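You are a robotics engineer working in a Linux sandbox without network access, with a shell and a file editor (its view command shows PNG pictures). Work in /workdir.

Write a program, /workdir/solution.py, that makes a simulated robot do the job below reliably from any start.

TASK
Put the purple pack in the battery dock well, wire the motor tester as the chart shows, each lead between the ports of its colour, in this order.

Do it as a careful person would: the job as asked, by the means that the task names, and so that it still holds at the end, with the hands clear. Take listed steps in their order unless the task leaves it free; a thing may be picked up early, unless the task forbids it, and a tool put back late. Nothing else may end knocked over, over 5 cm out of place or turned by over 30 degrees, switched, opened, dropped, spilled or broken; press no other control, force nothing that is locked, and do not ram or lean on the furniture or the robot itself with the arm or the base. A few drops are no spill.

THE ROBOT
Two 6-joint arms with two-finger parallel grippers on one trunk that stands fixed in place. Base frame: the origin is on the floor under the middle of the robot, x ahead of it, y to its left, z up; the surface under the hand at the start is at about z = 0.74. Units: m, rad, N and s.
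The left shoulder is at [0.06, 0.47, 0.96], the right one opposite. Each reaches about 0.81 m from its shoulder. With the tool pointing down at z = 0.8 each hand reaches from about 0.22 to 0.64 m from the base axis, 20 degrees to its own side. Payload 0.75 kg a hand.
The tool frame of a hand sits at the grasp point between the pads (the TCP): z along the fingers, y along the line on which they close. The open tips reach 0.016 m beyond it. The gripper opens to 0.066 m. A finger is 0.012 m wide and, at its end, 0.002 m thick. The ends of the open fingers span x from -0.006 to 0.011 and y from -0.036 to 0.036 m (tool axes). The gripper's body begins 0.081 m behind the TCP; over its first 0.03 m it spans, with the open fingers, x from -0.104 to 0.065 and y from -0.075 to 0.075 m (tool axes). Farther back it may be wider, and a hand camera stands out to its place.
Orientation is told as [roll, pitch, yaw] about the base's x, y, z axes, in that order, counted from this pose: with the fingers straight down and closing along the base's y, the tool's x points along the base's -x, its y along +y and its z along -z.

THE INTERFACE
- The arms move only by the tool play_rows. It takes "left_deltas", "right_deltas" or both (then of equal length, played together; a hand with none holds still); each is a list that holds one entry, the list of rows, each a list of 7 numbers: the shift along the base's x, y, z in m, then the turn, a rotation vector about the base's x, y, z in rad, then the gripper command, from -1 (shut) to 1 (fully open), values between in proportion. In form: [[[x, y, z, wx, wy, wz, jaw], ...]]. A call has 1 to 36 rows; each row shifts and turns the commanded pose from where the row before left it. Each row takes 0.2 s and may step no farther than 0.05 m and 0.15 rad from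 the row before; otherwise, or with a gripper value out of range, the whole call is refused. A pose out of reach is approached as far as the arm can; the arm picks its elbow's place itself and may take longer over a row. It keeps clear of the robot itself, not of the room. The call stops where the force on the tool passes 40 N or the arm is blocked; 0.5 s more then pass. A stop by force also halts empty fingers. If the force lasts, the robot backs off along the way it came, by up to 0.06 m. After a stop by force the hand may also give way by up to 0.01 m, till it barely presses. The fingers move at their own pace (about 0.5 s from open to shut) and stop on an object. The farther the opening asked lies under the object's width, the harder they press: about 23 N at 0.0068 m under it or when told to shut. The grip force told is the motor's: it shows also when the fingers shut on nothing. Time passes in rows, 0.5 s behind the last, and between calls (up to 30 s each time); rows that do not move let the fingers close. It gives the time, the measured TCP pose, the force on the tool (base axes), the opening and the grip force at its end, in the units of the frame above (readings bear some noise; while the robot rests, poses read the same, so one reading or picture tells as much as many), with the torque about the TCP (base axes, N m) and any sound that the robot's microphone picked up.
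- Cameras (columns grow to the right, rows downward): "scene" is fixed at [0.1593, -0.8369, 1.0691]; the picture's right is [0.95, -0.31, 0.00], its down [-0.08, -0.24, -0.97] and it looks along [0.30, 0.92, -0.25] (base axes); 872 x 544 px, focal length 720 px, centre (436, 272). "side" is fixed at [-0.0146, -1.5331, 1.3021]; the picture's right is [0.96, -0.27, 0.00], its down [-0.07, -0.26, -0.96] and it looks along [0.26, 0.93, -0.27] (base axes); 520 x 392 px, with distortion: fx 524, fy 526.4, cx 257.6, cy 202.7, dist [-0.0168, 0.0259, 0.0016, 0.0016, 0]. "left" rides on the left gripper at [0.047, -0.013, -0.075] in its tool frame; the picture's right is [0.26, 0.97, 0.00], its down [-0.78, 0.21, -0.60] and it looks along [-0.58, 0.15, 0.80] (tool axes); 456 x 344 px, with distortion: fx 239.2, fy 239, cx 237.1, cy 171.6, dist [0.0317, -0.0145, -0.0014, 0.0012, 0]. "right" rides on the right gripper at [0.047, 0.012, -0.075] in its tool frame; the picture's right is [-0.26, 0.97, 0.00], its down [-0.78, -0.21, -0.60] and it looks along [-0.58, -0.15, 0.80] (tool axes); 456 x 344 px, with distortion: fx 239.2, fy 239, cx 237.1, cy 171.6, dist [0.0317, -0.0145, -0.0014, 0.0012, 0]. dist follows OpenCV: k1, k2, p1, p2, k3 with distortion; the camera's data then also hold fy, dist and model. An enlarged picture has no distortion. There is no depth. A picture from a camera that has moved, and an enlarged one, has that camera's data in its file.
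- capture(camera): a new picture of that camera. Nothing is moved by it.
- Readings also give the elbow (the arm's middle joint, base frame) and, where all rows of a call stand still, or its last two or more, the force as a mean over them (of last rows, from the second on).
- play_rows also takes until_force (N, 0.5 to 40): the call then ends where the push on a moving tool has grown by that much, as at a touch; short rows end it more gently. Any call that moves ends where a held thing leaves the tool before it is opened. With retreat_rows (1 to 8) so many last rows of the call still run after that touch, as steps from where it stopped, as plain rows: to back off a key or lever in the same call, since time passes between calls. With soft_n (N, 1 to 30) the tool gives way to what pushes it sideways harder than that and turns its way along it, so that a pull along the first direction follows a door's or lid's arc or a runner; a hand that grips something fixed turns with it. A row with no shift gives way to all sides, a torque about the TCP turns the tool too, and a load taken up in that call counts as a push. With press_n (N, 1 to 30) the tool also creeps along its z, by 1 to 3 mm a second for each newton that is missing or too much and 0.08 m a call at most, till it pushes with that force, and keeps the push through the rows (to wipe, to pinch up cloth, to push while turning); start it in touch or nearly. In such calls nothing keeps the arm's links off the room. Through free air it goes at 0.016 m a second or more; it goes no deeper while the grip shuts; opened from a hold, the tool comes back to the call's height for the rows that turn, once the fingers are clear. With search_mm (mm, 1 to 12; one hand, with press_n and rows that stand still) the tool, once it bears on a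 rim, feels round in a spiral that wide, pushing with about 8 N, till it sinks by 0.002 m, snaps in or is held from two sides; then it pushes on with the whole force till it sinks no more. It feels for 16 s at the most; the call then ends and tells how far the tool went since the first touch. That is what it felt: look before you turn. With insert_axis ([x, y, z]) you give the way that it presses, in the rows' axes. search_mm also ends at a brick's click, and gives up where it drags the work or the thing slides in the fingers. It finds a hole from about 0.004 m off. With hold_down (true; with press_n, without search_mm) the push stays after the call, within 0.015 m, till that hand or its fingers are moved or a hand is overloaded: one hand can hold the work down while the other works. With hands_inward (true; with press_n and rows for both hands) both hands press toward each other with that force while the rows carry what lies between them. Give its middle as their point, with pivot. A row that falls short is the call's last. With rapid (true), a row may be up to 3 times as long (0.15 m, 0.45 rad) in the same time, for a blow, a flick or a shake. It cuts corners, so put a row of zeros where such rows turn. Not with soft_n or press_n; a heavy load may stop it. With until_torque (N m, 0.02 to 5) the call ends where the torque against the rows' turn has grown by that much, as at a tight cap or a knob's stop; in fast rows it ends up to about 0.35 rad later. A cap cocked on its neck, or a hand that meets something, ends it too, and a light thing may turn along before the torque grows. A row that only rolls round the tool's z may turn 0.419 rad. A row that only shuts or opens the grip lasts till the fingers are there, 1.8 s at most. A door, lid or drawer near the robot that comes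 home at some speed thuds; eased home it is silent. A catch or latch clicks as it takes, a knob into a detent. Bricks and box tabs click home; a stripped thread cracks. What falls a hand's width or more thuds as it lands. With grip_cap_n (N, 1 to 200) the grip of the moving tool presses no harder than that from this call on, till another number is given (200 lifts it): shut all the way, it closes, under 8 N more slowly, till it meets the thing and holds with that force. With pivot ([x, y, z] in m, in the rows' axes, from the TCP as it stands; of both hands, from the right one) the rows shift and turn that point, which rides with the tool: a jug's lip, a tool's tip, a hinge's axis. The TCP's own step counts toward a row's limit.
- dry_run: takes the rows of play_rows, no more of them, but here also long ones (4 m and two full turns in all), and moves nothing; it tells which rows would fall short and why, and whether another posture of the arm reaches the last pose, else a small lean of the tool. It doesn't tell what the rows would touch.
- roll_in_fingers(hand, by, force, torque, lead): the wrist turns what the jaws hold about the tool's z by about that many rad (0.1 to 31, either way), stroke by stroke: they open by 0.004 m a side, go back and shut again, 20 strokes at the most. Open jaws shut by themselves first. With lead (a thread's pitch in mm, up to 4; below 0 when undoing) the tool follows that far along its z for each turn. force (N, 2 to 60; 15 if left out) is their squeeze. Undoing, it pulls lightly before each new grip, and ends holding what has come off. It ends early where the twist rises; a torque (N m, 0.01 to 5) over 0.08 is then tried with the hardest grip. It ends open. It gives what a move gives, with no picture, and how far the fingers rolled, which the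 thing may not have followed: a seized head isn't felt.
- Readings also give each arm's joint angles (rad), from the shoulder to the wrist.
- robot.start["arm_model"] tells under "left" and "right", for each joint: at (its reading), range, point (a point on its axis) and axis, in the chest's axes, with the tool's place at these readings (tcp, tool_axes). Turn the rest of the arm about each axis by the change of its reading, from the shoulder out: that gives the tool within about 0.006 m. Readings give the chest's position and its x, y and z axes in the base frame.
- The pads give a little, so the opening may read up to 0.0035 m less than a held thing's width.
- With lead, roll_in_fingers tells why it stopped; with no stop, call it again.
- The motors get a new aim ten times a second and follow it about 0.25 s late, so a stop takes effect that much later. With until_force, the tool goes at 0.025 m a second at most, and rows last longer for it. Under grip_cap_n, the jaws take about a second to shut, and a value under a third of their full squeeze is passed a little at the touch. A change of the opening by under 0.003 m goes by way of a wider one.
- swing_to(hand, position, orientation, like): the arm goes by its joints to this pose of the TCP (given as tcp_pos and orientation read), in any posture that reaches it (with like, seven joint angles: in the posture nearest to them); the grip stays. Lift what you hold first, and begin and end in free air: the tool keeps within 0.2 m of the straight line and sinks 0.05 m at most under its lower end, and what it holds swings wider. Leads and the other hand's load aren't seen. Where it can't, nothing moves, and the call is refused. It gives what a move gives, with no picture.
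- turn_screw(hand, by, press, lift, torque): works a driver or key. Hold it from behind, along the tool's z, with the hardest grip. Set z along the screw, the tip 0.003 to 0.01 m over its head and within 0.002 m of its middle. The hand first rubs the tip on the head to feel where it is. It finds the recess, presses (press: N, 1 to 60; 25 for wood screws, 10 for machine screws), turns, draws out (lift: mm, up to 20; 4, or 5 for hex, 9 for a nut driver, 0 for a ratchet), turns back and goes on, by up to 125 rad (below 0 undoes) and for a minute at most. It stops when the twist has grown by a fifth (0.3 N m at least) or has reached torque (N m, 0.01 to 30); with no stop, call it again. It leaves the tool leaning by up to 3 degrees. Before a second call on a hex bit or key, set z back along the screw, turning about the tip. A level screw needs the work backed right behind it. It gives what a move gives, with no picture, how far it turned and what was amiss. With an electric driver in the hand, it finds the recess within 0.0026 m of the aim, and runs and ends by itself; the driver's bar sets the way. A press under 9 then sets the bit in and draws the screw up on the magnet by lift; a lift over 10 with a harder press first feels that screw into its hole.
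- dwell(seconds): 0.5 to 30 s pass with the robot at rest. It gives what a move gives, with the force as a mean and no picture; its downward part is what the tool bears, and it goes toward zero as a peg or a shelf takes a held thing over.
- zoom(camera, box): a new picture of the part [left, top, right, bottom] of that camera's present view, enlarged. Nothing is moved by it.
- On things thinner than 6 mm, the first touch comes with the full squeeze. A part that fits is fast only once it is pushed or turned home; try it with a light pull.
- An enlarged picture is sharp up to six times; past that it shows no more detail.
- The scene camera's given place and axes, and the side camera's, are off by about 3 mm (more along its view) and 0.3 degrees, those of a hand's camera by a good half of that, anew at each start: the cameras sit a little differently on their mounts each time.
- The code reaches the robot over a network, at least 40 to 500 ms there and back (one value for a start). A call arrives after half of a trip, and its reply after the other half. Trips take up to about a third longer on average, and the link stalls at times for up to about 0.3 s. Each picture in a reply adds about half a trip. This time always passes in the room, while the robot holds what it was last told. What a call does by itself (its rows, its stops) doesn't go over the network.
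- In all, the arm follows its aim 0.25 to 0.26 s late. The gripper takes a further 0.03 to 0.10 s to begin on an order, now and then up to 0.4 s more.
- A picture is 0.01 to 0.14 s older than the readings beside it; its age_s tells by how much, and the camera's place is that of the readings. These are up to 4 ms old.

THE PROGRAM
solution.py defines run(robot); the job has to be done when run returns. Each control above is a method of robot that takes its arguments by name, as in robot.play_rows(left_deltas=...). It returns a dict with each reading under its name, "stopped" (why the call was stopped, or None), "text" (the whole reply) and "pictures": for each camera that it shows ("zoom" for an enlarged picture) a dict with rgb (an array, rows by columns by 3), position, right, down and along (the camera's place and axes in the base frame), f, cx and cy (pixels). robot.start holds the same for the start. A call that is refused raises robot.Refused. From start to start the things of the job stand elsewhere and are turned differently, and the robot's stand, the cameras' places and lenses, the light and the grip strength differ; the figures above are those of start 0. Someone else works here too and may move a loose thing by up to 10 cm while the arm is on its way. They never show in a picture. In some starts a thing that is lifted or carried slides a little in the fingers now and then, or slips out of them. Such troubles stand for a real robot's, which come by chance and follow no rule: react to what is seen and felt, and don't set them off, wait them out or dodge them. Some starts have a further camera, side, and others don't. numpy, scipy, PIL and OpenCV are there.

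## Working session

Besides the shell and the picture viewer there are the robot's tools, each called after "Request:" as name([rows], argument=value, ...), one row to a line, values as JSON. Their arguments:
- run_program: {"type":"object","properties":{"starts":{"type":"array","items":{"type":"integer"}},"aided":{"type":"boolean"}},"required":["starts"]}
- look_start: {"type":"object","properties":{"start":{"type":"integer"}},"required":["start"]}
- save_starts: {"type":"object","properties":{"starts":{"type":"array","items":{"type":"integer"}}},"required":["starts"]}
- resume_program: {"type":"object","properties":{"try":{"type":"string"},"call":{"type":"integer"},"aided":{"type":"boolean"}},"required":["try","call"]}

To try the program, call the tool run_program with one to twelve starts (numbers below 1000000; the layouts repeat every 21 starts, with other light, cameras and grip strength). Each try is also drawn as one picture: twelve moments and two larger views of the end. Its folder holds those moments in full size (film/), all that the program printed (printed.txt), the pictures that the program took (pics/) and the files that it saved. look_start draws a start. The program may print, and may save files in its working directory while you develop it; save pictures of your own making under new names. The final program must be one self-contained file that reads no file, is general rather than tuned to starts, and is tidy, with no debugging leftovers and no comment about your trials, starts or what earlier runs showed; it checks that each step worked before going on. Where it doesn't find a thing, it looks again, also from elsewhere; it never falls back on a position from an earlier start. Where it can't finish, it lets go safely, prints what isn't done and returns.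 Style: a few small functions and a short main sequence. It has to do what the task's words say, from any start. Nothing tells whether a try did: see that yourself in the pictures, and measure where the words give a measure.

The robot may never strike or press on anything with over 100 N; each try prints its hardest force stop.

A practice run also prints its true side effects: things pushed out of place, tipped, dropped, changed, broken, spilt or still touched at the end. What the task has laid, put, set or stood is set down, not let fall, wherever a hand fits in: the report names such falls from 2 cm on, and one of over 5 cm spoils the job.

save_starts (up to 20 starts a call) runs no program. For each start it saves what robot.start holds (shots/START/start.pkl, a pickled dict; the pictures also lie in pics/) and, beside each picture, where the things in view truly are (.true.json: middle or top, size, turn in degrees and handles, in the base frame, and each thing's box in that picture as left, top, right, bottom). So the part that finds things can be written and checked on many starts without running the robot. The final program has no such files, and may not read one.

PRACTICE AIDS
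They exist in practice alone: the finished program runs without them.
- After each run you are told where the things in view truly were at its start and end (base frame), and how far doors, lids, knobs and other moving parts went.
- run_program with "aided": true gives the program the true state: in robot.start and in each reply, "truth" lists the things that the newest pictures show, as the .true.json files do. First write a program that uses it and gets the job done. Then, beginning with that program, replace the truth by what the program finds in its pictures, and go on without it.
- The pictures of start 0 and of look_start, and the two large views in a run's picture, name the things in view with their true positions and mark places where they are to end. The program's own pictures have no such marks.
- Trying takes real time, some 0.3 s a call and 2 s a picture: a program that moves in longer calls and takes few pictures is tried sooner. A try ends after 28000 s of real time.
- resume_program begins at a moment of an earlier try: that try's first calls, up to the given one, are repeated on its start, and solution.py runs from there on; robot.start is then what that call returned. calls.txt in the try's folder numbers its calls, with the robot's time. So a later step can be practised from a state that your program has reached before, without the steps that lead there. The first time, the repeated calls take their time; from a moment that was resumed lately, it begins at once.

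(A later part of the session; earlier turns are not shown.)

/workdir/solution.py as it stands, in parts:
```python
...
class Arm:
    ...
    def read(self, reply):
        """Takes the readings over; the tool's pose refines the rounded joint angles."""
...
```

```bash
cd /workdir/src; cat h_leads.py
```

```text
# ---------------------------------------------------------------- finding a plug

MIDDLE = mm(-120, 170, 0)


def clutter(views, places):
    """How little of the bare mat the views show at these places, from 0 to 1."""
    seen = np.array([view.shows(places) for view in views])
    bare = np.array([sample(greenness(view.rgb), view.pixel(places)) for view in views])
    return 1 - ((bare * seen).sum(0) / (seen.sum(0) + 0.01)).mean()


def rate_plugs(bench, views, colour, wanted):
    """Cost, arm and plug for each loose plug that the views show; the wanted arm is preferred."""
    anchor, beside = bench.anchor(colour), mm(*itertools.product((-17, -13, -9, 9, 13, 17), (-6, 0, 6)))
    for plug in bench.loose_plugs(views, colour, *((MIDDLE, 0.5) if anchor is None else (anchor, 0.22)))[:4]:
        places = plug.p + beside @ [unit(np.cross(plug.axis, UP)), plug.axis]
        cost = 4 * clutter(views, places) + 12 * ramp(plug.score, 0.45, 0.2)
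        for arm in bench.arms if plug.score > 0.22 else []:
            doubt = sum(2 if miss.arm is arm else 1 for miss in bench.misses_at(plug))
            yield cost + doubt + plan_grasp(bench, arm, plug).cost + 3.5 * (arm is not wanted), arm, plug


def look_around(bench, target, looks):
    """Views of the target by the arm that gets there best; a look is distance, heading and lean."""
    arm = min(bench.arms, key=lambda arm: arm.side * (target[1] - arm.errors[13]) + 0.08 * arm.parked)
    spin = bench.failures and bench.rng.uniform(-20, 20)
    return [look_at(bench, arm, target, distance, heading * arm.side + spin, lean) for distance, heading, lean in looks]


def searches(bench, colour):
    """Ever wider sets of views in which a loose plug of the colour may show."""
    anchor = bench.anchor(colour)
    if bench.hint is not None:
        yield look_around(bench, bench.hint, [(0.15, 75, 0), (0.13, -10, 0)])
    elif anchor is None:
        yield bench.overview
    if anchor is not None:
        yield look_around(bench, anchor * [1, 1, 0] - X * 0.05, [(0.26, -15, 0), (0.24, 70, 0), (0.19, 10, 35)])
    for arm in sorted(bench.arms, key=lambda arm: arm.parked):
        survey(bench, arm)
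        yield bench.overview


def choose_plug(bench, colour, wanted):
    """The arm and the loose plug that promise the best grasp, and the views that show it."""
    choices = [(np.inf,)]
    for views in searches(bench, colour):
        choices += [(*choice, views) for choice in rate_plugs(bench, views, colour, wanted)]
        choice = min(choices, key=lambda choice: choice[0])
        if choice[0] < 10:
            break
    if choice[0] == np.inf:
        raise Setback("no plug within reach" if choices[1:] else "no plug in sight")
    return choice[1:]


def follow_plug(bench, views, plug, reach):
    """The plug found anew in close views."""
    found = bench.loose_plugs(views, plug.colour, plug.p, reach)
    plug = max(found, key=lambda other: other.score - 3 * np.linalg.norm(other.p - plug.p), default=None)
    if plug is None or plug.score < 0.28:
        raise Setback("the plug is not where it was")
    bench.hint = plug.p
    return plug


def fit_lying(views, plug, found):
    """The exact pose of a loose plug, from its last pose or the one just found; a flat one may lie on any side."""
    spread = np.r_[mm(1, 1, 1.5), 0.06, 0.06, 0.25 if plug.keyed else 0.01]
    guesses = [Plug(plug.colour, found.p, found.R @ rot_z(k * np.pi / 4)) for k in range(4 if plug.keyed else 1)]
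    return max((fit_plug(views, guess, spread) for guess in (plug, *guesses)), key=lambda fit: fit.score)


# ---------------------------------------------------------------- handling a plug

def close_in(bench, arm, plug, views):
    """Brings the open fingers up to the plug with a look at each stage; gives its exact pose."""
    if views is bench.overview:
        heading = heading_of(needed(plan_grasp(bench, arm, plug), "to grasp from").R)
        views = [look_at(bench, arm, plug.p, 0.1, heading - 65 * np.sign(heading - 25 * arm.side), 0)]
        seen = follow_plug(bench, views, plug, 0.12)
        plug = plug if np.linalg.norm(views[0].pixel(seen.p) - views[0].pixel(plug.p)) < 8 else seen
    arm.opening = opening_for(plug)
    for distance, loyalty in ((0.055, 0), (0.02, 0.5)):
        grasp = needed(plan_grasp(bench, arm, plug, loyalty), "to grasp from")
        travel(bench, arm, grasp.p - grasp.R[:, 2] * distance, grasp.R, least=grasp.p[2] + 0.7 * distance)
        views = [*views[-2:], arm.look(close=distance < 0.03)]
        plug = fit_lying(views, plug, follow_plug(bench, views, plug, 0.025))
    return plug


def take(arm, plug, grasp):
    """Shuts the fingers on the plug from close by."""
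    arm.move(*[(grasp.p - grasp.R[:, 2] * distance, grasp.R) for distance in mm(13, 6)], speed=0.5)
    arm.settle(grasp.p - grasp.R[:, 2] * 4 * MM, grasp.R, tolerance=2 * MM, tries=2)
    arm.nudge(grasp.p, grasp.R, push=0)
    arm.settle(grasp.p, grasp.R, tolerance=1.3 * MM, tries=2, push=0)
    if np.linalg.norm(arm.pose()[0] - grasp.p) > 5.5 * MM:
        raise Setback("something keeps the fingers from the plug")
    held = plug.within(*arm.pose(np.zeros(3)))
    arm.grip(0, grip_cap_n=200)
    if not 2 * held.size[0] - 3 * MM < arm.gap < 2 * held.size[1] + 0.2 * MM:
        raise Setback("the fingers have not shut on the plug alone")
    return held.gripped(arm.gap)


def grasp_plug(bench, arm, plug, views):
    bench.hint = plug.p
    try:
        exact = close_in(bench, arm, plug, views)
        if exact.score < 0.27:
            raise Setback("the plug's outline is unclear")
        arm.held = take(arm, exact, needed(plan_grasp(bench, arm, exact, 4), "to grasp from"))
        arm.lift(0.035)
        measure_held(arm)
    except Setback:
        bench.misses.append(Option(0, arm, plug.p, arm.pose()[1]))
        raise


def measure_held(arm, play=0.15):
    """Measures the plug's pose in the fingers from a close view; `play` is how far it may have turned in them."""
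    if not -3 * MM < arm.gap - arm.held.girth < 0.2 * MM:
        raise Setback("the plug is not squarely between the fingers")
    view = arm.look(close=True)
    view = view.within(*view.tool)
    view.free = np.ones_like(view.free)
    expected = arm.held.gripped(arm.gap)
    sideways = np.abs(expected.R[1]) > 0.7
    spread = np.r_[np.where(sideways, 1, [2, 2, 3]) * MM, np.where(sideways, play, [0.02, 0.02, 0.04])]
    held = fit_plug([view], expected, spread)
    if held.score < 0.25:
        raise Setback("the plug cannot be made out in the fingers")
    arm.held = held
    if not -7 * MM < (PAD - held.p) @ held.axis < 8 * MM:
        raise Setback("the plug is held too near its end")


def pivot(bench, arm):
    """Lowers the loosely held plug's tail onto a box's edge, which tips it toward the fingers' line."""
    pose = needed(plan_pivot(bench, arm, bench.anchor(arm.held.colour)), "to pivot in")
    edge = pose.p + pose.R @ (EDGE_AFTER + mm(0, 0, 5) - PAD), pose.R
    travel(bench, arm, *edge, at=EDGE_BEFORE, least=0.05)
    arm.look()
    arm.settle(*edge, EDGE_BEFORE - mm(0, 0, 4), tolerance=1.2 * MM)
    arm.grip(0, grip_cap_n=8)
    for share in np.linspace(0.3, 1, 7):
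        arm.nudge(*edge, EDGE_BEFORE + (EDGE_AFTER - EDGE_BEFORE) * share, push=2.5 * ramp(share, 0.5, 0.9))
    arm.grip(0, grip_cap_n=200)
    arm.move(*[(edge[0] + pose.R @ mm(x, 0, -z), pose.R) for x, z in ((8, 1), (20, 40))], at=EDGE_AFTER, speed=0.5)
    turn = rot_y(np.radians(50 - arm.held.slant))
    arm.held = Plug(arm.held.colour, PAD + turn @ (arm.held.p - PAD), turn @ arm.held.R)
    measure_held(arm, 0.25)


def lay_down(bench, arm):
    """Lays the held plug on bare mat: before its partner if that is in, else where both arms reach it."""
    anchor = bench.anchor(arm.held.colour)
    if anchor is None:
        places = [np.r_[np.array([x, arm.side * y]) + arm.errors[12:14], 0] for x in (0.3, 0.33, 0.36, 0.39) for y in (0.02, 0.07)]
    else:
        places = [np.array([min(anchor[0] - 0.125, -0.095), anchor[1] + y, 0]) for y in mm(-50, -25, 0, 25, 50)]
    patch = mm(*itertools.product(range(-24, 25, 8), range(-30, 31, 10), [0]))
    spots = sorted(((6 * clutter(bench.overview, place + patch), place) for place in places), key=lambda spot: spot[0])
    azimuth = arm.side * np.pi / 2 if anchor is None else np.pi
    pose = needed(plan_release(bench, arm, arm.held, spots[:3], azimuth), "to lay the plug down in")
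    travel(bench, arm, pose.p + UP * 0.012, pose.R, least=0.07)
    arm.move((pose.p, pose.R), speed=0.3)
    arm.grip(opening_for(arm.held))
    arm.held, bench.hint = None, pose.p * [1, 1, 0]
    arm.back_off(0.05)


def let_go(bench, arm):
    """After a setback: sets down what the shut fingers hold, opens them and rises."""
    bench.hint = arm.pose()[0] * [1, 1, 0]
    with contextlib.suppress(Setback):
        if arm.held and arm.gap > MM:
            arm.lift(0.025)
            return lay_down(bench, arm)
        if arm.gap > 30 * MM:
            arm.lift(0.02)
            arm.move((BESIDE_DOCK + UP * arm.pose()[0][2], arm.pose()[1]), speed=0.5)
    arm.held = None
    with contextlib.suppress(Setback):
        if arm.gap > MM:
            arm.touch_down()
    with contextlib.suppress(Setback):
        arm.grip(min(arm.gap + 0.018, FULL_OPENING), grip_cap_n=200)
        arm.lift(0.04)


# ---------------------------------------------------------------- plugging in

def trail_lead(bench, arm, port):
    """Lifts the lead clear of the others and lands its far plug aside of the hand's way to the port.

    That is on the mat, away from the slots between the boxes, or on the tester's top where the lead is too short.
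    """
    if port.p[0] > 0.04:
        landing, side, lean = mm(-32, 128, 34), -1, 30
    else:
        side, lean = -1 if 0.15 < port.p[1] < 0.25 else 1, 0
        landing = np.array([-0.165, port.p[1] + 0.075 * side, 0])
    landing = landing + (bench.failures > 2) * bench.rng.uniform(-1, 1, 3) * mm(15, 20, 0)
    inward = unit((port.p - landing) * [1, 1, 0])
    high = plan_pose(bench, arm, landing + mm(-10, -48 * side, 225 - 0.7 * lean), 0, 80 * side, lean)
    low = plan_pose(bench, arm, landing + inward * 0.075 + UP * 0.1, 0, 50 * side, 20 + lean / 2)
    needed(max(high, low), "to trail the lead from")
    travel(bench, arm, high.p, high.R, least=high.p[2])
    arm.move((high.p - UP * 0.02, high.R), (low.p, low.R), speed=0.5)
    bench.hint = np.r_[port.p[:2], landing[2]] - inward * 0.125


def find_hole(arm, port, R):
    """Dips the pin into the port, and after a miss at the places around it; tells whether it went in."""
    tip = arm.held.tip
    for shift in mm((0, 0), (1.6, 0), (-1.6, 0), (0, 1.6), (0, -1.6), (3.2, 0), (-3.2, 0)):
        p = port.p + rot_z(np.radians(heading_of(R))) @ np.r_[shift, 0]
        arm.descend(p + UP * 1.5 * MM, R, tip)
        arm.shift(p - UP * 3 * MM, tip)
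        for push in (1.5, 4):
            arm.nudge(np.r_[arm.pose(tip)[0][:2], p[2] - 4.5 * MM], arm.pose()[1], tip, push)
            if arm.pose(tip)[0][2] < p[2] - 2.8 * MM:
                return True
        arm.nudge(*arm.pose(), push=0)
    return False


def drive(arm, port, tip, R, step, force):
    """One step of the pin down the port, or up if negative; gives how far it went and how far it is off centre.

    Friction in the joints turns a push toward the shoulder, which would cock the plug.
    So the force leans against that, and against any drift.
    """
    before = arm.pose(tip)[0]
    toward = np.sign(step) * (0.3 * arm.outward(before) - UP) + np.clip((port.p - before) * [150, 150, 0], -0.4, 0.4)
    arm.nudge(np.r_[port.p[:2], before[2] - step], R, tip, force, toward)
    after = arm.pose(tip)[0]
    return np.sign(step) * (before[2] - after[2]), np.linalg.norm((after - port.p)[:2])


def slide(arm, port, tip, R, step, arrived):
    """Drives the pin harder step by step till it has arrived or is stuck; gives the last force."""
    force = 2
    for _ in range(24):
        went, drift = drive(arm, port, tip, R, step, force)
        if arrived() or force > 16 or drift > 5.5 * MM:
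            break
        force = force + 2.5 if went < MM else max(force - 2, 1) if went > 3.5 * MM else force
    return force


def press_home(arm, port, held, R):
    """Pushes the plug till it snaps in and on to the bottom, and lets go while still bearing on it."""
    arm.heard.discard("snap")
    force = slide(arm, port, held.tip, R, 2.5 * MM, lambda: "snap" in arm.heard)
    drive(arm, port, held.tip, R, 1.5 * MM, min(force + 2.5, 17))
    port.snapped, port.high = port.snapped or "snap" in arm.heard, False
    arm.nudge(*arm.pose(), push=2.5)
    arm.grip(held.girth + 7 * MM)
    arm.back_off(0.045)


def insert(bench, arm, port):
    """Plugs the held plug in and lets go of it; if it misses the hole, it stays in the fingers."""
    stance = needed(plan_insertion(bench, arm, port, arm.held), "to plug in from").R @ arm.held.R
    R = stance @ arm.held.R.T
    for offset in mm((-45, 0, 24), (0, 0, 22)):
        travel(bench, arm, port.p + rot_z(np.radians(heading_of(R))) @ offset, R, at=arm.held.tip, least=0.05)
        arm.look()
    measure_held(arm)
    if needs_pivot(bench, arm, port, 65):
        return
    arm.move((port.p + UP * 11 * MM, stance @ arm.held.R.T), at=arm.held.tip, speed=0.4)
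    measure_held(arm, 0.05)
    held, R = arm.held, stance @ arm.held.R.T
    if find_hole(arm, port, R):
        arm.held, port.filled, port.snapped, port.retries = None, True, False, 0
        press_home(arm, port, held, R)
    else:
        arm.lift(0.03)
        measure_held(arm, 0.25)


def take_seated(bench, arm, port):
    """Shuts the fingers on the plug in a port; gives its pose in them, and the tool's axes."""
    port.filled = False
    grasp = plan_insertion(bench, arm, port)
    port.filled, arm.opening = True, opening_for(port.seat)
    for distance in (0.06, 0.03):
        travel(bench, arm, needed(grasp, "to reach the plug from").p - grasp.R[:, 2] * distance, grasp.R, least=0.07)
        arm.look()
    try:
        return take(arm, port.seat, grasp), grasp.R
    finally:
        port.filled = arm.gap > MM


def pull_out(bench, arm, port):
    """Eases a plug out of its port again."""
    held, R = take_seated(bench, arm, port)

    def is_out():
        return arm.pose(held.tip)[0][2] > port.p[2] + 2 * MM

    slide(arm, port, held.tip, R, -2.5 * MM, is_out)
    if not is_out():
        press_home(arm, port, held, R)
        raise Setback("the plug does not come out")
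    arm.held, port.filled = held, False
    arm.heard.discard("pop")
    arm.lift(0.02)
    measure_held(arm)


def seen_high(view, port):
    """Whether the view shows the plug standing high in its port; None if it does not show it clearly."""
    plug = fit_plug([view], port.seat, np.r_[mm(0.6, 0.6, 3), 0.02, 0.02, 0.03])
    rise = plug.p[2] - port.seat.p[2]
    return rise > (2.8 if plug.keyed else 1.8) * MM if plug.score > 0.26 and rise > -2.5 * MM else None


def is_bare(view, port):
    match = edge_responses(view, np.array(hole(port.colour, *port.p / MM)), [], 3)[0]
    return match.max(1).sum() > 3.5


def inspect_ports(bench, arm, ports):
    """Looks at the plugs in neighbouring ports from one side after another; gives those that stay unseen."""
    verdicts = {port: [] for port in ports}
    for heading, lean in ((25, 30), (-40, 25), (0, 35), (50, 15), (-20, 10)):
        if ports:
            look_at(bench, arm, np.mean([port.seat.p for port in ports], 0), 0.1, heading, lean)
            view = arm.look(close=True)
            for port in ports:
                port.filled = not is_bare(view, port)
                verdicts[port].append(seen_high(view, port))
                port.high = verdicts[port].count(True) > 1
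            ports = [port for port in ports if port.filled and not port.high and False not in verdicts[port]]
    return ports


def inspect(bench, ports):
    """Checks on the plugs, and on all after a pop. A pop that nothing explains is blamed on those that stay unseen."""
    unseen, ports = [], [port for port in (bench.ports if bench.popped else ports) if port.filled]
    for arm, y in zip(bench.arms, (0.247, 0.046)):
        unseen += inspect_ports(bench, arm, [port for port in ports if abs(port.p[1] - y) < 0.1])
    for port in unseen if bench.popped and all(port.done for port in ports) else []:
        port.high = True
    for arm in bench.arms:
        arm.heard.clear()
    bench.hint = None


# ---------------------------------------------------------------- wiring

def fetch(bench, arm, colour):
    """Gets a loose plug into the arm's fingers; one that only the other arm reaches is passed over."""
    for _ in range(4):
        taker, plug, views = choose_plug(bench, colour, arm)
        grasp_plug(bench, taker, plug, views)
        if taker is arm:
            return
        lay_down(bench, taker)
    raise Setback("the plug cannot be passed over")


def needs_pivot(bench, arm, port, limit):
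    return arm.held.slant > limit or plan_insertion(bench, arm, port, arm.held).cost == np.inf


def plug_in(bench, arm, port):
    """Brings the held plug into the port."""
    for _ in range(3):
        for limit in (57, 65):
            if needs_pivot(bench, arm, port, limit):
                pivot(bench, arm)
        if not 33 < arm.held.slant < 65:
            raise Setback("the plug sits askew in the fingers")
        if bench.anchor(port.colour) is None:
            trail_lead(bench, arm, port)
        else:
            bench.hint = None
        insert(bench, arm, port)
        if port.filled:
            return
    raise Setback("the plug does not find its hole")


def wire_next(bench):
    """Brings the next missing plug home. If a lead's second plug keeps escaping, the lead is started over."""
    if bench.popped:
        inspect(bench, bench.ports)
    if not bench.missing:
        return
    port = bench.missing[0]
    lead = bench.leads[port.colour]
    partner = lead[port is lead[0]]
    if port.colour not in bench.workers:
        bench.workers[port.colour] = min(bench.arms, key=lambda arm: sum(plan_insertion(bench, arm, p).cost for p in lead))
    arm = bench.workers[port.colour]
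    if port.filled:
        port.retries += 1
        press_home(arm, port, *take_seated(bench, arm, port))
    elif bench.failures % 4 == 3 and partner.filled and partner.name != "pack":
        pull_out(bench, arm, partner)
        plug_in(bench, arm, partner if port.name == "pack" else port)
    else:
        if port.name == "pack":
            check_docked(bench, arm)
        fetch(bench, arm, port.colour)
        plug_in(bench, arm, port)


# ---------------------------------------------------------------- the main sequence

def persist(bench, step, *arguments):
    """Repeats the step till it ends without a setback; tells whether it did."""
    bench.misses = []
    for bench.failures in range(10):
        try:
            step(bench, *arguments)
            return True
        except (Setback, ValueError, cv2.error) as setback:
            print(f"Setback in {step.__name__}: {setback}")
            for arm in bench.arms:
                if arm.opening == 0:
                    let_go(bench, arm)
    return False


def start_up(robot):
    origin, _ = find_bench(robot.start["pictures"]["scene"])
    return Bench([Arm(robot, name, origin) for name in ("left", "right")])


def wire_all(bench):
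    """Wires the leads in their order; checks each as it is finished, a doubtful plug at once, and all at the end."""
    for _ in range(3 * len(bench.ports)):
        lead = bench.leads[bench.missing[0].colour]
        if not persist(bench, wire_next):
            return
        if all(port.filled for port in lead) or not any(port.done for port in lead):
            persist(bench, inspect, lead if bench.missing else bench.ports)
        if not bench.missing:
            return


def run(robot):
    bench = start_up(robot)
    if persist(bench, dock_pack) and persist(bench, survey, bench.arms[0]):
        wire_all(bench)
    for arm in bench.arms:
        persist(bench, park, arm)
    if bench.pack is None:
        print("Not done: the pack is not in its dock.")
    for port in bench.ports:
        if not port.done:
            print(f"Not done: the {port.colour} lead is not home in the {port.name}.")
```

```bash
cd /workdir/src; cat [a-h]_*.py > /workdir/solution.py; python3 -c "
import ast,sys; ast.parse(open('/workdir/solution.py').read()); print('ok')"; wc /workdir/solution.py; ls /workdir/v | head -50; ls /workdir/shots; ls /workdir/shots/0 /workdir/shots/0/pics; ls /workdir/runs | tail -15; df -h /workdir | tail -1
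```

```text
ok
 1811 11276 83765 /workdir/solution.py
12.png
a.png
b.png
r10.png
r4.png
r7.png
t8.png
0
1
10
100
101
102
103
104
105
106
107
108
109
11
110
111
112
113
114
115
116
117
118
119
12
13
14
15
16
17
18
19
2
3
4
5
6
7
8
9
/workdir/shots/0:
pics
start.pkl

/workdir/shots/0/pics:
000_left.json
000_left.png
000_left.true.json
000_right.json
000_right.png
000_right.true.json
000_scene.json
000_scene.png
000_scene.true.json
000_side.json
000_side.png
000_side.true.json
032_start57
032_start59
032_start62
033_start63
033_start64
033_start65
033_start66
033_start67
033_start68
033_start69
033_start70
033_start71
033_start72
033_start73
033_start80
/dev/vda        252G  5.2G   76G   7% /
```

View /workdir/v/b.png

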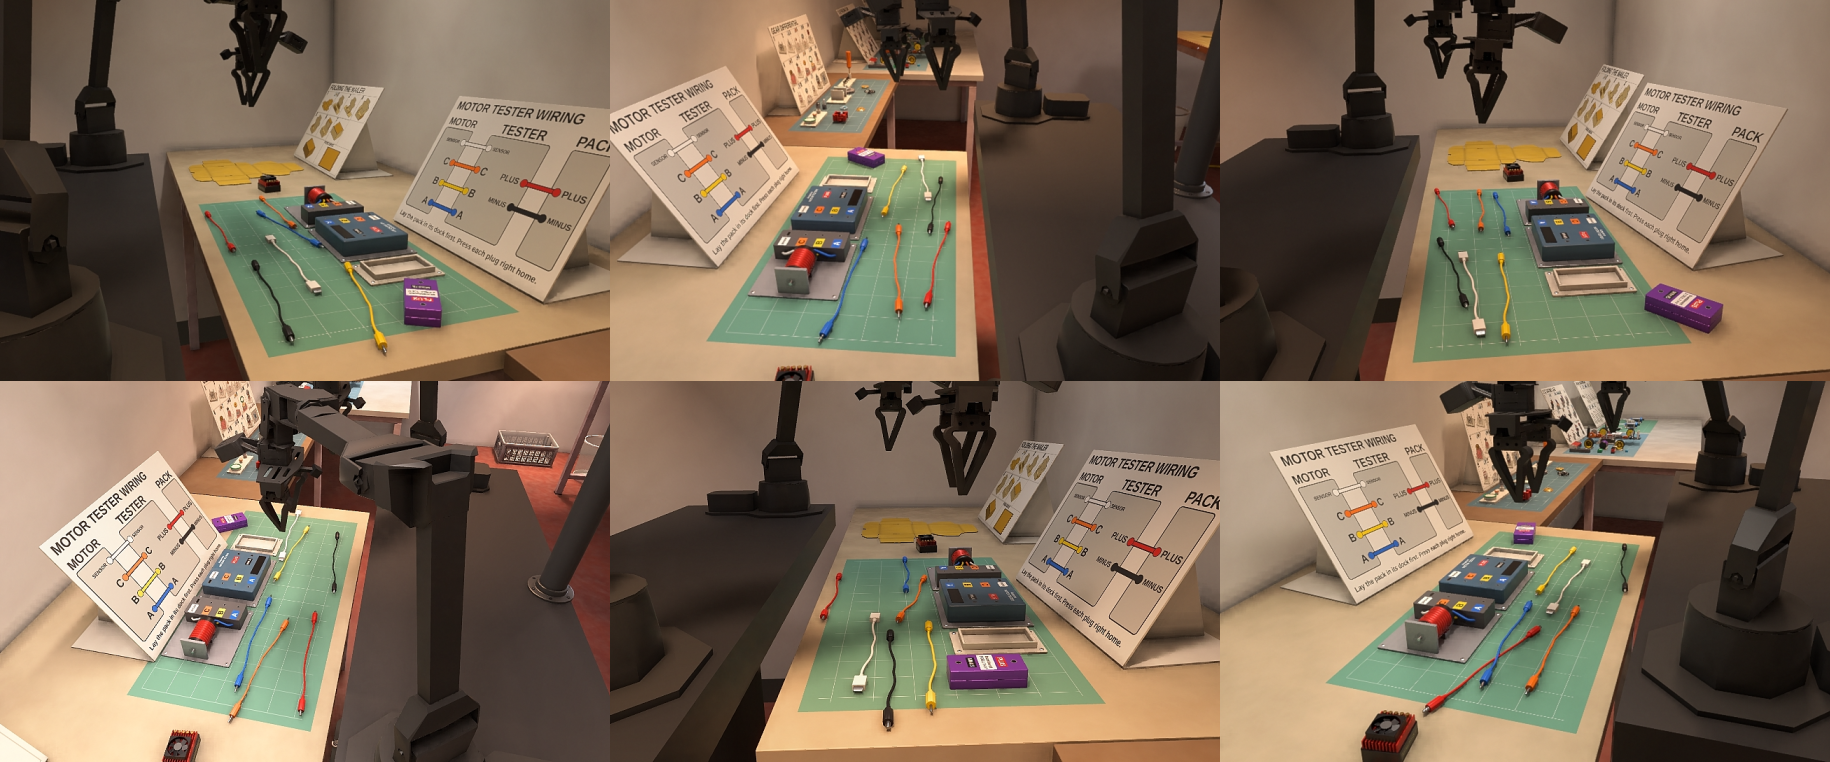

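Request:
run_program(starts=[200,201,202,203,204,205,206,207,208,209,210,211], aided=false)

```text
start 200: the program ran to its end; ended at 1169 s after 734 calls; force stops 0; side effects: none; picture: runs/034_start200/film.png
truly, at the start (base frame, m): purple pack middle [0.607, -0.259, 0.752], turned 105.0 degrees; battery dock well top [0.492, -0.152, 0.744], turned -90.0 degrees; blue lead middle [0.383, 0.211, 0.743]; blue plug middle [0.364, 0.326, 0.746], turned 8.0 degrees; blue plug middle [0.396, 0.095, 0.746], turned -172.0 degrees; yellow lead middle [0.364, -0.169, 0.743]; yellow plug middle [0.351, -0.053, 0.746], turned 5.0 degrees; yellow plug middle [0.37, -0.285, 0.746], turned -175.0 degrees; orange lead middle [0.328, 0.236, 0.743]; orange plug middle [0.318, 0.352, 0.746], turned 4.0 degrees; orange plug middle [0.333, 0.12, 0.746], turned -176.0 degrees; white lead middle [0.271, -0.157, 0.743]; white plug middle [0.291, -0.045, 0.744], turned -12.0 degrees; white plug middle [0.246, -0.269, 0.744], turned 168.0 degrees; red lead middle [0.255, 0.238, 0.743]; red plug middle [0.276, 0.35, 0.746], turned -12.0 degrees
truly, at the end (base frame, m): purple pack middle [0.491, -0.153, 0.756], turned -90.0 degrees; battery dock well top [0.492, -0.152, 0.744], turned -90.0 degrees; blue lead middle [0.444, 0.113, 0.807]; blue plug middle [0.444, 0.13, 0.784], turned 90.0 degrees; blue plug middle [0.444, 0.06, 0.784], turned -89.0 degrees; yellow lead middle [0.476, 0.11, 0.807]; yellow plug middle [0.476, 0.13, 0.784], turned 93.0 degrees; yellow plug middle [0.476, 0.06, 0.784], turned -44.0 degrees; orange lead middle [0.51, 0.114, 0.814]; orange plug middle [0.508, 0.06, 0.784], turned 2.0 degrees; orange plug middle [0.508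, 0.13, 0.784], turned 91.0 degrees; white lead middle [0.537, 0.075, 0.819]; white plug middle [0.54, 0.06, 0.786], turned 91.0 degrees; white plug middle [0.54, 0.13, 0.786], turned 92.0 degrees; red lead middle [0.509, -0.093, 0.821]; red plug middle [0.51, -0.061, 0.786], turned -137.0 degrees
Setback in wire_next: no pose to grasp from
Setback in wire_next: no pose to grasp from

start 201: the program ran to its end; ended at 1136 s after 969 calls; force stops 0; side effects: none; picture: runs/034_start201/film.png
truly, at the start (base frame, m): purple pack middle [0.6, -0.207, 0.752], turned 125.0 degrees; battery dock well top [0.542, -0.102, 0.744], turned -90.0 degrees; blue lead middle [0.451, 0.159, 0.743]; blue plug middle [0.447, 0.276, 0.746], turned 3.0 degrees; blue plug middle [0.45, 0.043, 0.746], turned -179.0 degrees; yellow lead middle [0.465, -0.191, 0.743]; yellow plug middle [0.469, -0.075, 0.746], turned -4.0 degrees; yellow plug middle [0.454, -0.307, 0.746], turned 176.0 degrees; orange lead middle [0.401, 0.277, 0.743]; orange plug middle [0.392, 0.393, 0.746], turned 3.0 degrees; orange plug middle [0.402, 0.16, 0.746], turned -178.0 degrees; white lead middle [0.329, -0.055, 0.743]; white plug middle [0.315, 0.059, 0.744], turned 4.0 degrees; white plug middle [0.337, -0.168, 0.744], turned -174.0 degrees; red lead middle [0.429, 0.337, 0.743]; red plug middle [0.426, 0.451, 0.746], turned -6.0 degrees
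truly, at the end (base frame, m): purple pack middle [0.543, -0.103, 0.756], turned -89.0 degrees; battery dock well top [0.542, -0.102, 0.744], turned -90.0 degrees; blue lead middle [0.494, 0.162, 0.805]; blue plug middle [0.494, 0.11, 0.784], turned 46.0 degrees; blue plug middle [0.494, 0.18, 0.784], turned 91.0 degrees; yellow lead middle [0.536, 0.162, 0.799]; yellow plug middle [0.526, 0.11, 0.784], turned 180.0 degrees; yellow plug middle [0.526, 0.18, 0.787], turned 157.0 degrees; orange lead middle [0.559, 0.166, 0.819]; orange plug middle [0.558, 0.11, 0.784], turned 36.0 degrees; orange plug middle [0.558, 0.18, 0.784], turned 92.0 degrees; white lead middle [0.588, 0.126, 0.82]; white plug middle [0.59, 0.11, 0.786], turned 90.0 degrees; white plug middle [0.59, 0.181, 0.786], turned 91.0 degrees; red lead middle [0.567, -0.041, 0.813]; red plug middle [0.578, -0.103, 0.781], turned 44.0 degrees
Setback in wire_next: no pose to grasp from
Not done: the yellow lead is not home in the motor.

start 202: the program ran to its end; ended at 1088 s after 750 calls; force stops 0; side effects: none; picture: runs/034_start202/film.png
truly, at the start (base frame, m): purple pack middle [0.601, -0.231, 0.752], turned -53.0 degrees; battery dock well top [0.492, -0.152, 0.744], turned -90.0 degrees; blue lead middle [0.393, 0.185, 0.743]; blue plug middle [0.386, 0.301, 0.746], turned 2.0 degrees; blue plug middle [0.393, 0.068, 0.746], turned -178.0 degrees; yellow lead middle [0.388, -0.139, 0.743]; yellow plug middle [0.399, -0.023, 0.746], turned -7.0 degrees; yellow plug middle [0.372, -0.254, 0.746], turned 173.0 degrees; orange lead middle [0.357, 0.248, 0.743]; orange plug middle [0.371, 0.364, 0.746], turned -9.0 degrees; orange plug middle [0.337, 0.134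, 0.746], turned 171.0 degrees; white lead middle [0.415, -0.227, 0.743]; white plug middle [0.408, -0.114, 0.744], turned 2.0 degrees; white plug middle [0.416, -0.341, 0.744], turned -178.0 degrees; red lead middle [0.269, 0.212, 0.743]; red plug middle [0.256, 0.326, 0.746], turned 5.0 degrees
truly, at the end (base frame, m): purple pack middle [0.491, -0.152, 0.756], turned -90.0 degrees; battery dock well top [0.492, -0.152, 0.744], turned -90.0 degrees; blue lead middle [0.443, 0.113, 0.808]; blue plug middle [0.444, 0.13, 0.784], turned 91.0 degrees; blue plug middle [0.444, 0.06, 0.784], turned -43.0 degrees; yellow lead middle [0.476, 0.11, 0.807]; yellow plug middle [0.476, 0.13, 0.784], turned 91.0 degrees; yellow plug middle [0.476, 0.06, 0.784], turned -89.0 degrees; orange lead middle [0.51, 0.113, 0.81]; orange plug middle [0.508, 0.06, 0.784], turned 2.0 degrees; orange plug middle [0.508, 0.13, 0.784], turned 91.0 degrees; white lead middle [0.537, 0.076, 0.82]; white plug middle [0.54, 0.061, 0.786], turned 91.0 degrees; white plug middle [0.54, 0.131, 0.786], turned 91.0 degrees; red lead middle [0.51, -0.091, 0.815]; red plug middle [0.526, -0.152, 0.781], turned 89.0 degrees
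Setback in dock_pack: the pack is not where it was
Setback in wire_next: no pose to grasp from

start 203: the program ran to its end; ended at 1109 s after 758 calls; force stops 0; side effects: none; picture: runs/034_start203/film.png
truly, at the start (base frame, m): purple pack middle [0.506, -0.15, 0.752], turned 12.0 degrees; battery dock well top [0.492, -0.002, 0.744], turned -90.0 degrees; blue lead middle [0.382, 0.336, 0.744]; blue plug middle [0.373, 0.452, 0.746], turned 3.0 degrees; blue plug middle [0.383, 0.22, 0.746], turned -177.0 degrees; yellow lead middle [0.379, 0.033, 0.743]; yellow plug middle [0.382, 0.15, 0.746], turned -3.0 degrees; yellow plug middle [0.37, -0.083, 0.746], turned 177.0 degrees; orange lead middle [0.307, 0.33, 0.743]; orange plug middle [0.308, 0.447, 0.746], turned -2.0 degrees; orange plug middle [0.299, 0.214, 0.746], turned 178.0 degrees; white lead middle [0.337, 0.1, 0.743]; white plug middle [0.34, 0.214, 0.744], turned -3.0 degrees; white plug middle [0.327, -0.014, 0.744], turned 177.0 degrees; red lead middle [0.384, 0.414, 0.743]; red plug middle [0.415, 0.524, 0.746], turned -18.0 degrees
truly, at the end (base frame, m): purple pack middle [0.491, -0.001, 0.756], turned -90.0 degrees; battery dock well top [0.492, -0.002, 0.744], turned -90.0 degrees; blue lead middle [0.444, 0.263, 0.808]; blue plug middle [0.444, 0.28, 0.784], turned 111.0 degrees; blue plug middle [0.444, 0.21, 0.784], turned 2.0 degrees; yellow lead middle [0.475, 0.261, 0.809]; yellow plug middle [0.476, 0.28, 0.784], turned 111.0 degrees; yellow plug middle [0.476, 0.21, 0.784], turned -44.0 degrees; orange lead middle [0.51, 0.264, 0.812]; orange plug middle [0.508, 0.21, 0.784], turned 1.0 degrees; orange plug middle [0.508, 0.28, 0.784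], turned 100.0 degrees; white lead middle [0.53, 0.228, 0.816]; white plug middle [0.54, 0.21, 0.786], turned 89.0 degrees; white plug middle [0.539, 0.281, 0.786], turned 90.0 degrees; red lead middle [0.511, 0.062, 0.815]; red plug middle [0.525, -0.001, 0.781], turned 91.0 degrees
Setback in wire_next: no pose to grasp from
Setback in wire_next: no pose to grasp from
Setback in wire_next: no pose to grasp from
Setback in wire_next: no pose to grasp from

start 204: the program ran to its end; ended at 835 s after 721 calls; force stops 0; side effects: none; picture: runs/034_start204/film.png
truly, at the start (base frame, m): purple pack middle [0.505, -0.258, 0.752], turned -61.0 degrees; battery dock well top [0.492, -0.152, 0.744], turned -90.0 degrees; blue lead middle [0.36, 0.161, 0.745]; blue plug middle [0.355, 0.277, 0.746], turned -1.0 degrees; blue plug middle [0.358, 0.044, 0.746], turned -179.0 degrees; yellow lead middle [0.374, -0.157, 0.743]; yellow plug middle [0.383, -0.041, 0.746], turned -6.0 degrees; yellow plug middle [0.358, -0.273, 0.746], turned 174.0 degrees; orange lead middle [0.361, 0.247, 0.743]; orange plug middle [0.369, 0.363, 0.746], turned -5.0 degrees; orange plug middle [0.347, 0.131, 0.746], turned 176.0 degrees; white lead middle [0.29, -0.158, 0.743]; white plug middle [0.296, -0.045, 0.744], turned -5.0 degrees; white plug middle [0.277, -0.272, 0.744], turned 175.0 degrees; red lead middle [0.234, 0.051, 0.743]; red plug middle [0.235, 0.165, 0.746], turned -2.0 degrees
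truly, at the end (base frame, m): purple pack middle [0.491, -0.151, 0.756], turned -90.0 degrees; battery dock well top [0.492, -0.152, 0.744], turned -90.0 degrees; blue lead middle [0.444, 0.114, 0.809]; blue plug middle [0.444, 0.06, 0.784], turned 2.0 degrees; blue plug middle [0.444, 0.13, 0.784], turned 136.0 degrees; yellow lead middle [0.476, 0.11, 0.808]; yellow plug middle [0.476, 0.13, 0.784], turned 91.0 degrees; yellow plug middle [0.476, 0.06, 0.784], turned -44.0 degrees; orange lead middle [0.51, 0.114, 0.814]; orange plug middle [0.508, 0.06, 0.784], turned 2.0 degrees; orange plug middle [0.508, 0.13, 0.784], turned 93.0 degrees; white lead middle [0.539, 0.076, 0.82]; white plug middle [0.54, 0.06, 0.786], turned 91.0 degrees; white plug middle [0.54, 0.131, 0.786], turned 92.0 degrees; red lead middle [0.512, -0.09, 0.816]; red plug middle [0.526, -0.151, 0.781], turned 90.0 degrees

start 205: the program ran to its end; ended at 976 s after 758 calls; force stops 0; side effects: none; picture: runs/034_start205/film.png
truly, at the start (base frame, m): purple pack middle [0.55, -0.266, 0.752], turned -77.0 degrees; battery dock well top [0.542, -0.152, 0.744], turned -90.0 degrees; blue lead middle [0.428, 0.223, 0.743]; blue plug middle [0.434, 0.339, 0.746], turned -4.0 degrees; blue plug middle [0.417, 0.107, 0.746], turned 176.0 degrees; yellow lead middle [0.448, -0.19, 0.743]; yellow plug middle [0.461, -0.074, 0.746], turned -8.0 degrees; yellow plug middle [0.429, -0.305, 0.746], turned 172.0 degrees; orange lead middle [0.365, 0.235, 0.743]; orange plug middle [0.381, 0.35, 0.746], turned -9.0 degrees; orange plug middle [0.343, 0.12, 0.746], turned 171.0 degrees; white lead middle [0.386, -0.148, 0.743]; white plug middle [0.372, -0.035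, 0.744], turned 6.0 degrees; white plug middle [0.394, -0.262, 0.744], turned -174.0 degrees; red lead middle [0.329, 0.151, 0.743]; red plug middle [0.332, 0.265, 0.746], turned -3.0 degrees
truly, at the end (base frame, m): purple pack middle [0.541, -0.153, 0.756], turned -90.0 degrees; battery dock well top [0.542, -0.152, 0.744], turned -90.0 degrees; blue lead middle [0.498, 0.116, 0.815]; blue plug middle [0.494, 0.13, 0.784], turned 91.0 degrees; blue plug middle [0.494, 0.06, 0.784], turned 4.0 degrees; yellow lead middle [0.524, 0.11, 0.808]; yellow plug middle [0.526, 0.06, 0.784], turned 3.0 degrees; yellow plug middle [0.526, 0.13, 0.784], turned 93.0 degrees; orange lead middle [0.56, 0.114, 0.814]; orange plug middle [0.558, 0.13, 0.784], turned 92.0 degrees; orange plug middle [0.558, 0.06, 0.784], turned 3.0 degrees; white lead middle [0.58, 0.075, 0.819]; white plug middle [0.59, 0.06, 0.786], turned 90.0 degrees; white plug middle [0.59, 0.131, 0.786], turned 91.0 degrees; red lead middle [0.562, -0.091, 0.817]; red plug middle [0.575, -0.153, 0.781], turned 92.0 degrees

start 206: the program ran to its end; ended at 914 s after 710 calls; force stops 0; side effects: none; picture: runs/034_start206/film.png
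truly, at the start (base frame, m): purple pack middle [0.456, -0.315, 0.752], turned -90.0 degrees; battery dock well top [0.492, -0.202, 0.744], turned -90.0 degrees; blue lead middle [0.372, 0.173, 0.743]; blue plug middle [0.371, 0.289, 0.746], turned -1.0 degrees; blue plug middle [0.366, 0.056, 0.746], turned 179.0 degrees; yellow lead middle [0.392, -0.257, 0.743]; yellow plug middle [0.396, -0.14, 0.746], turned -4.0 degrees; yellow plug middle [0.382, -0.373, 0.746], turned 176.0 degrees; orange lead middle [0.382, 0.012, 0.743]; orange plug middle [0.406, 0.126, 0.746], turned -14.0 degrees; orange plug middle [0.351, -0.1, 0.746], turned 166.0 degrees; white lead middle [0.307, -0.209, 0.743]; white plug middle [0.31, -0.095, 0.744], turned -3.0 degrees; white plug middle [0.297, -0.323, 0.744], turned 177.0 degrees; red lead middle [0.229, 0.036, 0.743]; red plug middle [0.227, 0.15, 0.746], turned -1.0 degrees
truly, at the end (base frame, m): purple pack middle [0.491, -0.201, 0.756], turned -90.0 degrees; battery dock well top [0.492, -0.202, 0.744], turned -90.0 degrees; blue lead middle [0.448, 0.066, 0.814]; blue plug middle [0.444, 0.01, 0.784], turned 2.0 degrees; blue plug middle [0.444, 0.08, 0.784], turned 92.0 degrees; yellow lead middle [0.475, 0.058, 0.812]; yellow plug middle [0.476, 0.08, 0.784], turned 93.0 degrees; yellow plug middle [0.476, 0.01, 0.784], turned -86.0 degrees; orange lead middle [0.51, 0.064, 0.814]; orange plug middle [0.508, 0.01, 0.784], turned 2.0 degrees; orange plug middle [0.508, 0.08, 0.784], turned 93.0 degrees; white lead middle [0.538, 0.026, 0.818]; white plug middle [0.54, 0.011, 0.786], turned 90.0 degrees; white plug middle [0.54, 0.081, 0.786], turned 92.0 degrees; red lead middle [0.512, -0.14, 0.816]; red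 plug middle [0.526, -0.202, 0.781], turned 87.0 degrees
Setback in wire_next: the plug is not where it was

start 207: the program ran to its end; ended at 1367 s after 1050 calls; force stops 0; side effects: none; picture: runs/034_start207/film.png
truly, at the start (base frame, m): purple pack middle [0.517, -0.214, 0.752], turned 137.0 degrees; battery dock well top [0.492, -0.052, 0.744], turned -90.0 degrees; blue lead middle [0.4, 0.301, 0.743]; blue plug middle [0.422, 0.416, 0.746], turned -12.0 degrees; blue plug middle [0.372, 0.188, 0.746], turned 168.0 degrees; yellow lead middle [0.405, -0.009, 0.743]; yellow plug middle [0.396, 0.108, 0.746], turned 3.0 degrees; yellow plug middle [0.408, -0.125, 0.746], turned -179.0 degrees; orange lead middle [0.336, 0.347, 0.743]; orange plug middle [0.332, 0.463, 0.746], turned 1.0 degrees; orange plug middle [0.334, 0.23, 0.746], turned -179.0 degrees; white lead middle [0.334, 0.006, 0.743]; white plug middle [0.328, 0.12, 0.744], turned 2.0 degrees; white plug middle [0.334, -0.108, 0.744], turned -178.0 degrees; red lead middle [0.265, 0.282, 0.743]; red plug middle [0.284, 0.395, 0.746], turned -11.0 degrees
truly, at the end (base frame, m): purple pack middle [0.491, -0.053, 0.756], turned -90.0 degrees; blue lead middle [0.444, 0.212, 0.806]; blue plug middle [0.444, 0.23, 0.784], turned 100.0 degrees; blue plug middle [0.444, 0.16, 0.784], turned -1.0 degrees; yellow lead middle [0.476, 0.21, 0.809]; yellow plug middle [0.476, 0.23, 0.784], turned 91.0 degrees; yellow plug middle [0.476, 0.16, 0.784], turned -91.0 degrees; orange lead middle [0.505, 0.217, 0.819]; orange plug middle [0.508, 0.16, 0.784], turned 91.0 degrees; orange plug middle [0.508, 0.23, 0.784], turned 100.0 degrees; white lead middle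 [0.528, 0.181, 0.813]; white plug middle [0.54, 0.16, 0.786], turned 91.0 degrees; white plug middle [0.54, 0.23, 0.786], turned 90.0 degrees; red lead middle [0.51, 0.01, 0.818]; red plug middle [0.51, 0.04, 0.786], turned -132.0 degrees; red plug middle [0.526, -0.053, 0.781], turned -46.0 degrees
Setback in wire_next: no pose to plug in from
Setback in wire_next: no pose to plug in from
Setback in wire_next: no pose to plug in from
Setback in wire_next: the plug's outline is unclear
Setback in wire_next: no pose to plug in from
Setback in wire_next: no pose to plug in from

start 208: the program ran to its end; ended at 1170 s after 680 calls; force stops 0; side effects: none; picture: runs/034_start208/film.png
truly, at the start (base frame, m): purple pack middle [0.608, -0.198, 0.752], turned -100.0 degrees; battery dock well top [0.542, -0.102, 0.744], turned -90.0 degrees; blue lead middle [0.431, 0.144, 0.743]; blue plug middle [0.403, 0.257, 0.746], turned 12.0 degrees; blue plug middle [0.453, 0.029, 0.746], turned -168.0 degrees; yellow lead middle [0.414, -0.064, 0.743]; yellow plug middle [0.406, 0.053, 0.746], turned 2.0 degrees; yellow plug middle [0.415, -0.18, 0.746], turned -178.0 degrees; orange lead middle [0.349, 0.207, 0.743]; orange plug middle [0.349, 0.324, 0.746], turned -2.0 degrees; orange plug middle [0.343, 0.091, 0.746], turned 178.0 degrees; white lead middle [0.339, -0.087, 0.743]; white plug middle [0.335, 0.026, 0.744], turned 0.0 degrees; white plug middle [0.338, -0.202, 0.744], turned -179.0 degrees; red lead middle [0.306, 0.212, 0.743]; red plug middle [0.303, 0.326, 0.746], turned 0.0 degrees
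truly, at the end (base frame, m): purple pack middle [0.541, -0.102, 0.756], turned -90.0 degrees; battery dock well top [0.542, -0.102, 0.744], turned -90.0 degrees; blue lead middle [0.496, 0.164, 0.809]; blue plug middle [0.494, 0.18, 0.784], turned 92.0 degrees; blue plug middle [0.494, 0.11, 0.784], turned 1.0 degrees; yellow lead middle [0.527, 0.162, 0.809]; yellow plug middle [0.526, 0.18, 0.784], turned 92.0 degrees; yellow plug middle [0.526, 0.111, 0.784], turned -42.0 degrees; orange lead middle [0.558, 0.165, 0.818]; orange plug middle [0.558, 0.18, 0.784], turned 92.0 degrees; orange plug middle [0.558, 0.11, 0.784], turned 27.0 degrees; white lead middle [0.589, 0.126, 0.82]; white plug middle [0.59, 0.111, 0.787], turned 90.0 degrees; white plug middle [0.59, 0.181, 0.786], turned 91.0 degrees; red lead middle [0.563, -0.04, 0.815]; red plug middle [0.575, -0.102, 0.781], turned 89.0 degrees
Setback in dock_pack: the pack is not where it was

start 209: the program ran to its end; ended at 999 s after 788 calls; force stops 0; side effects: none; picture: runs/034_start209/film.png
truly, at the start (base frame, m): purple pack middle [0.542, -0.21, 0.752], turned 136.0 degrees; battery dock well top [0.492, -0.102, 0.744], turned -90.0 degrees; blue lead middle [0.401, 0.257, 0.743]; blue plug middle [0.427, 0.371, 0.746], turned -14.0 degrees; blue plug middle [0.369, 0.145, 0.746], turned 166.0 degrees; yellow lead middle [0.406, -0.073, 0.744]; yellow plug middle [0.357, 0.033, 0.746], turned 22.0 degrees; yellow plug middle [0.451, -0.181, 0.746], turned -154.0 degrees; orange lead middle [0.405, 0.169, 0.743]; orange plug middle [0.4, 0.286, 0.746], turned 1.0 degrees; orange plug middle [0.404, 0.053, 0.746], turned -179.0 degrees; white lead middle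 [0.347, -0.179, 0.743]; white plug middle [0.328, -0.067, 0.744], turned 8.0 degrees; white plug middle [0.36, -0.293, 0.744], turned -172.0 degrees; red lead middle [0.281, 0.305, 0.743]; red plug middle [0.264, 0.418, 0.746], turned 8.0 degrees
truly, at the end (base frame, m): purple pack middle [0.49, -0.103, 0.756], turned -90.0 degrees; battery dock well top [0.492, -0.102, 0.744], turned -90.0 degrees; blue lead middle [0.442, 0.16, 0.801]; blue plug middle [0.444, 0.18, 0.784], turned -177.0 degrees; blue plug middle [0.444, 0.11, 0.784], turned -133.0 degrees; yellow lead middle [0.476, 0.159, 0.808]; yellow plug middle [0.476, 0.18, 0.784], turned 90.0 degrees; yellow plug middle [0.476, 0.11, 0.784], turned -88.0 degrees; orange lead middle [0.507, 0.163, 0.814]; orange plug middle [0.508, 0.18, 0.784], turned 101.0 degrees; orange plug middle [0.508, 0.11, 0.784], turned -43.0 degrees; white lead middle [0.539, 0.125, 0.821]; white plug middle [0.54, 0.11, 0.786], turned 91.0 degrees; white plug middle [0.54, 0.18, 0.786], turned 91.0 degrees; red lead middle [0.511, -0.04, 0.809]; red plug middle [0.525, -0.103, 0.781], turned 148.0 degrees
Setback in wire_next: the plug is not where it was
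Setback in wire_next: the plug cannot be made out in the fingers

start 210: the program ran to its end; ended at 1006 s after 773 calls; force stops 0; side effects: none; picture: runs/034_start210/film.png
truly, at the start (base frame, m): purple pack middle [0.51, -0.28, 0.752], turned 152.0 degrees; battery dock well top [0.542, -0.152, 0.744], turned -90.0 degrees; blue lead middle [0.432, 0.115, 0.743]; blue plug middle [0.402, 0.228, 0.746], turned 13.0 degrees; blue plug middle [0.456, 0.001, 0.746], turned -166.0 degrees; yellow lead middle [0.445, -0.235, 0.743]; yellow plug middle [0.468, -0.121, 0.746], turned -13.0 degrees; yellow plug middle [0.415, -0.348, 0.746], turned 167.0 degrees; orange lead middle [0.442, 0.239, 0.743]; orange plug middle [0.436, 0.355, 0.746], turned 1.0 degrees; orange plug middle [0.446, 0.122, 0.746], turned -175.0 degrees; white lead middle [0.388, -0.059, 0.743]; white plug middle [0.381, 0.055, 0.744], turned 2.0 degrees; white plug middle [0.389, -0.173, 0.744], turned -178.0 degrees; red lead middle [0.298, 0.144, 0.743]; red plug middle [0.288, 0.258, 0.746], turned 3.0 degrees
truly, at the end (base frame, m): purple pack middle [0.541, -0.153, 0.756], turned -90.0 degrees; battery dock well top [0.542, -0.152, 0.744], turned -90.0 degrees; blue lead middle [0.498, 0.116, 0.815]; blue plug middle [0.494, 0.13, 0.784], turned 90.0 degrees; blue plug middle [0.494, 0.06, 0.784], turned 1.0 degrees; yellow lead middle [0.527, 0.111, 0.809]; yellow plug middle [0.526, 0.13, 0.784], turned 92.0 degrees; yellow plug middle [0.526, 0.06, 0.784], turned -40.0 degrees; orange lead middle [0.559, 0.114, 0.814]; orange plug middle [0.558, 0.13, 0.784], turned 91.0 degrees; orange plug middle [0.558, 0.06, 0.784], turned 1.0 degrees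; white lead middle [0.585, 0.078, 0.817]; white plug middle [0.59, 0.061, 0.787], turned 89.0 degrees; white plug middle [0.59, 0.131, 0.786], turned 91.0 degrees; red lead middle [0.563, -0.091, 0.817]; red plug middle [0.576, -0.153, 0.781], turned 88.0 degrees
Setback in wire_next: no pose to grasp from
Setback in wire_next: no pose to grasp from

start 211: the program ran to its end; ended at 1329 s after 817 calls; force stops 0; side effects: none; picture: runs/034_start211/film.png
truly, at the start (base frame, m): purple pack middle [0.521, -0.236, 0.752], turned -72.0 degrees; battery dock well top [0.542, -0.102, 0.744], turned -90.0 degrees; blue lead middle [0.454, 0.181, 0.743]; blue plug middle [0.442, 0.296, 0.746], turned 6.0 degrees; blue plug middle [0.457, 0.064, 0.746], turned -175.0 degrees; yellow lead middle [0.44, -0.174, 0.743]; yellow plug middle [0.428, -0.058, 0.746], turned 4.0 degrees; yellow plug middle [0.446, -0.29, 0.746], turned -176.0 degrees; orange lead middle [0.395, 0.206, 0.743]; orange plug middle [0.384, 0.322, 0.746], turned 3.0 degrees; orange plug middle [0.401, 0.089, 0.746], turned -176.0 degrees; white lead middle [0.341, -0.053, 0.743]; white plug middle [0.293, 0.05, 0.744], turned 23.0 degrees; white plug middle [0.383, -0.159, 0.744], turned -157.0 degrees; red lead middle [0.395, 0.309, 0.745]; red plug middle [0.387, 0.42, 0.746], turned 11.0 degrees
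truly, at the end (base frame, m): purple pack middle [0.541, -0.103, 0.756], turned -90.0 degrees; battery dock well top [0.542, -0.102, 0.744], turned -90.0 degrees; blue lead middle [0.492, 0.16, 0.804]; blue plug middle [0.494, 0.18, 0.784], turned 91.0 degrees; blue plug middle [0.494, 0.11, 0.784], turned -43.0 degrees; yellow lead middle [0.527, 0.159, 0.808]; yellow plug middle [0.526, 0.18, 0.784], turned 93.0 degrees; yellow plug middle [0.526, 0.11, 0.784], turned -134.0 degrees; orange lead middle [0.555, 0.167, 0.821]; orange plug middle [0.558, 0.11, 0.784], turned 92.0 degrees; orange plug middle [0.558, 0.18, 0.784], turned 92.0 degrees; white lead middle [0.589, 0.126, 0.819]; white plug middle [0.59, 0.11, 0.786], turned 92.0 degrees; white plug middle [0.59, 0.18, 0.786], turned 91.0 degrees; red lead middle [0.565, -0.041, 0.814]; red plug middle [0.576, -0.104, 0.781], turned 66.0 degrees
Setback in wire_next: the plug is not squarely between the fingers
Setback in wire_next: stopped in row 7 (right hand): the held thing left the tool; the commanded pose is now the measured one
```

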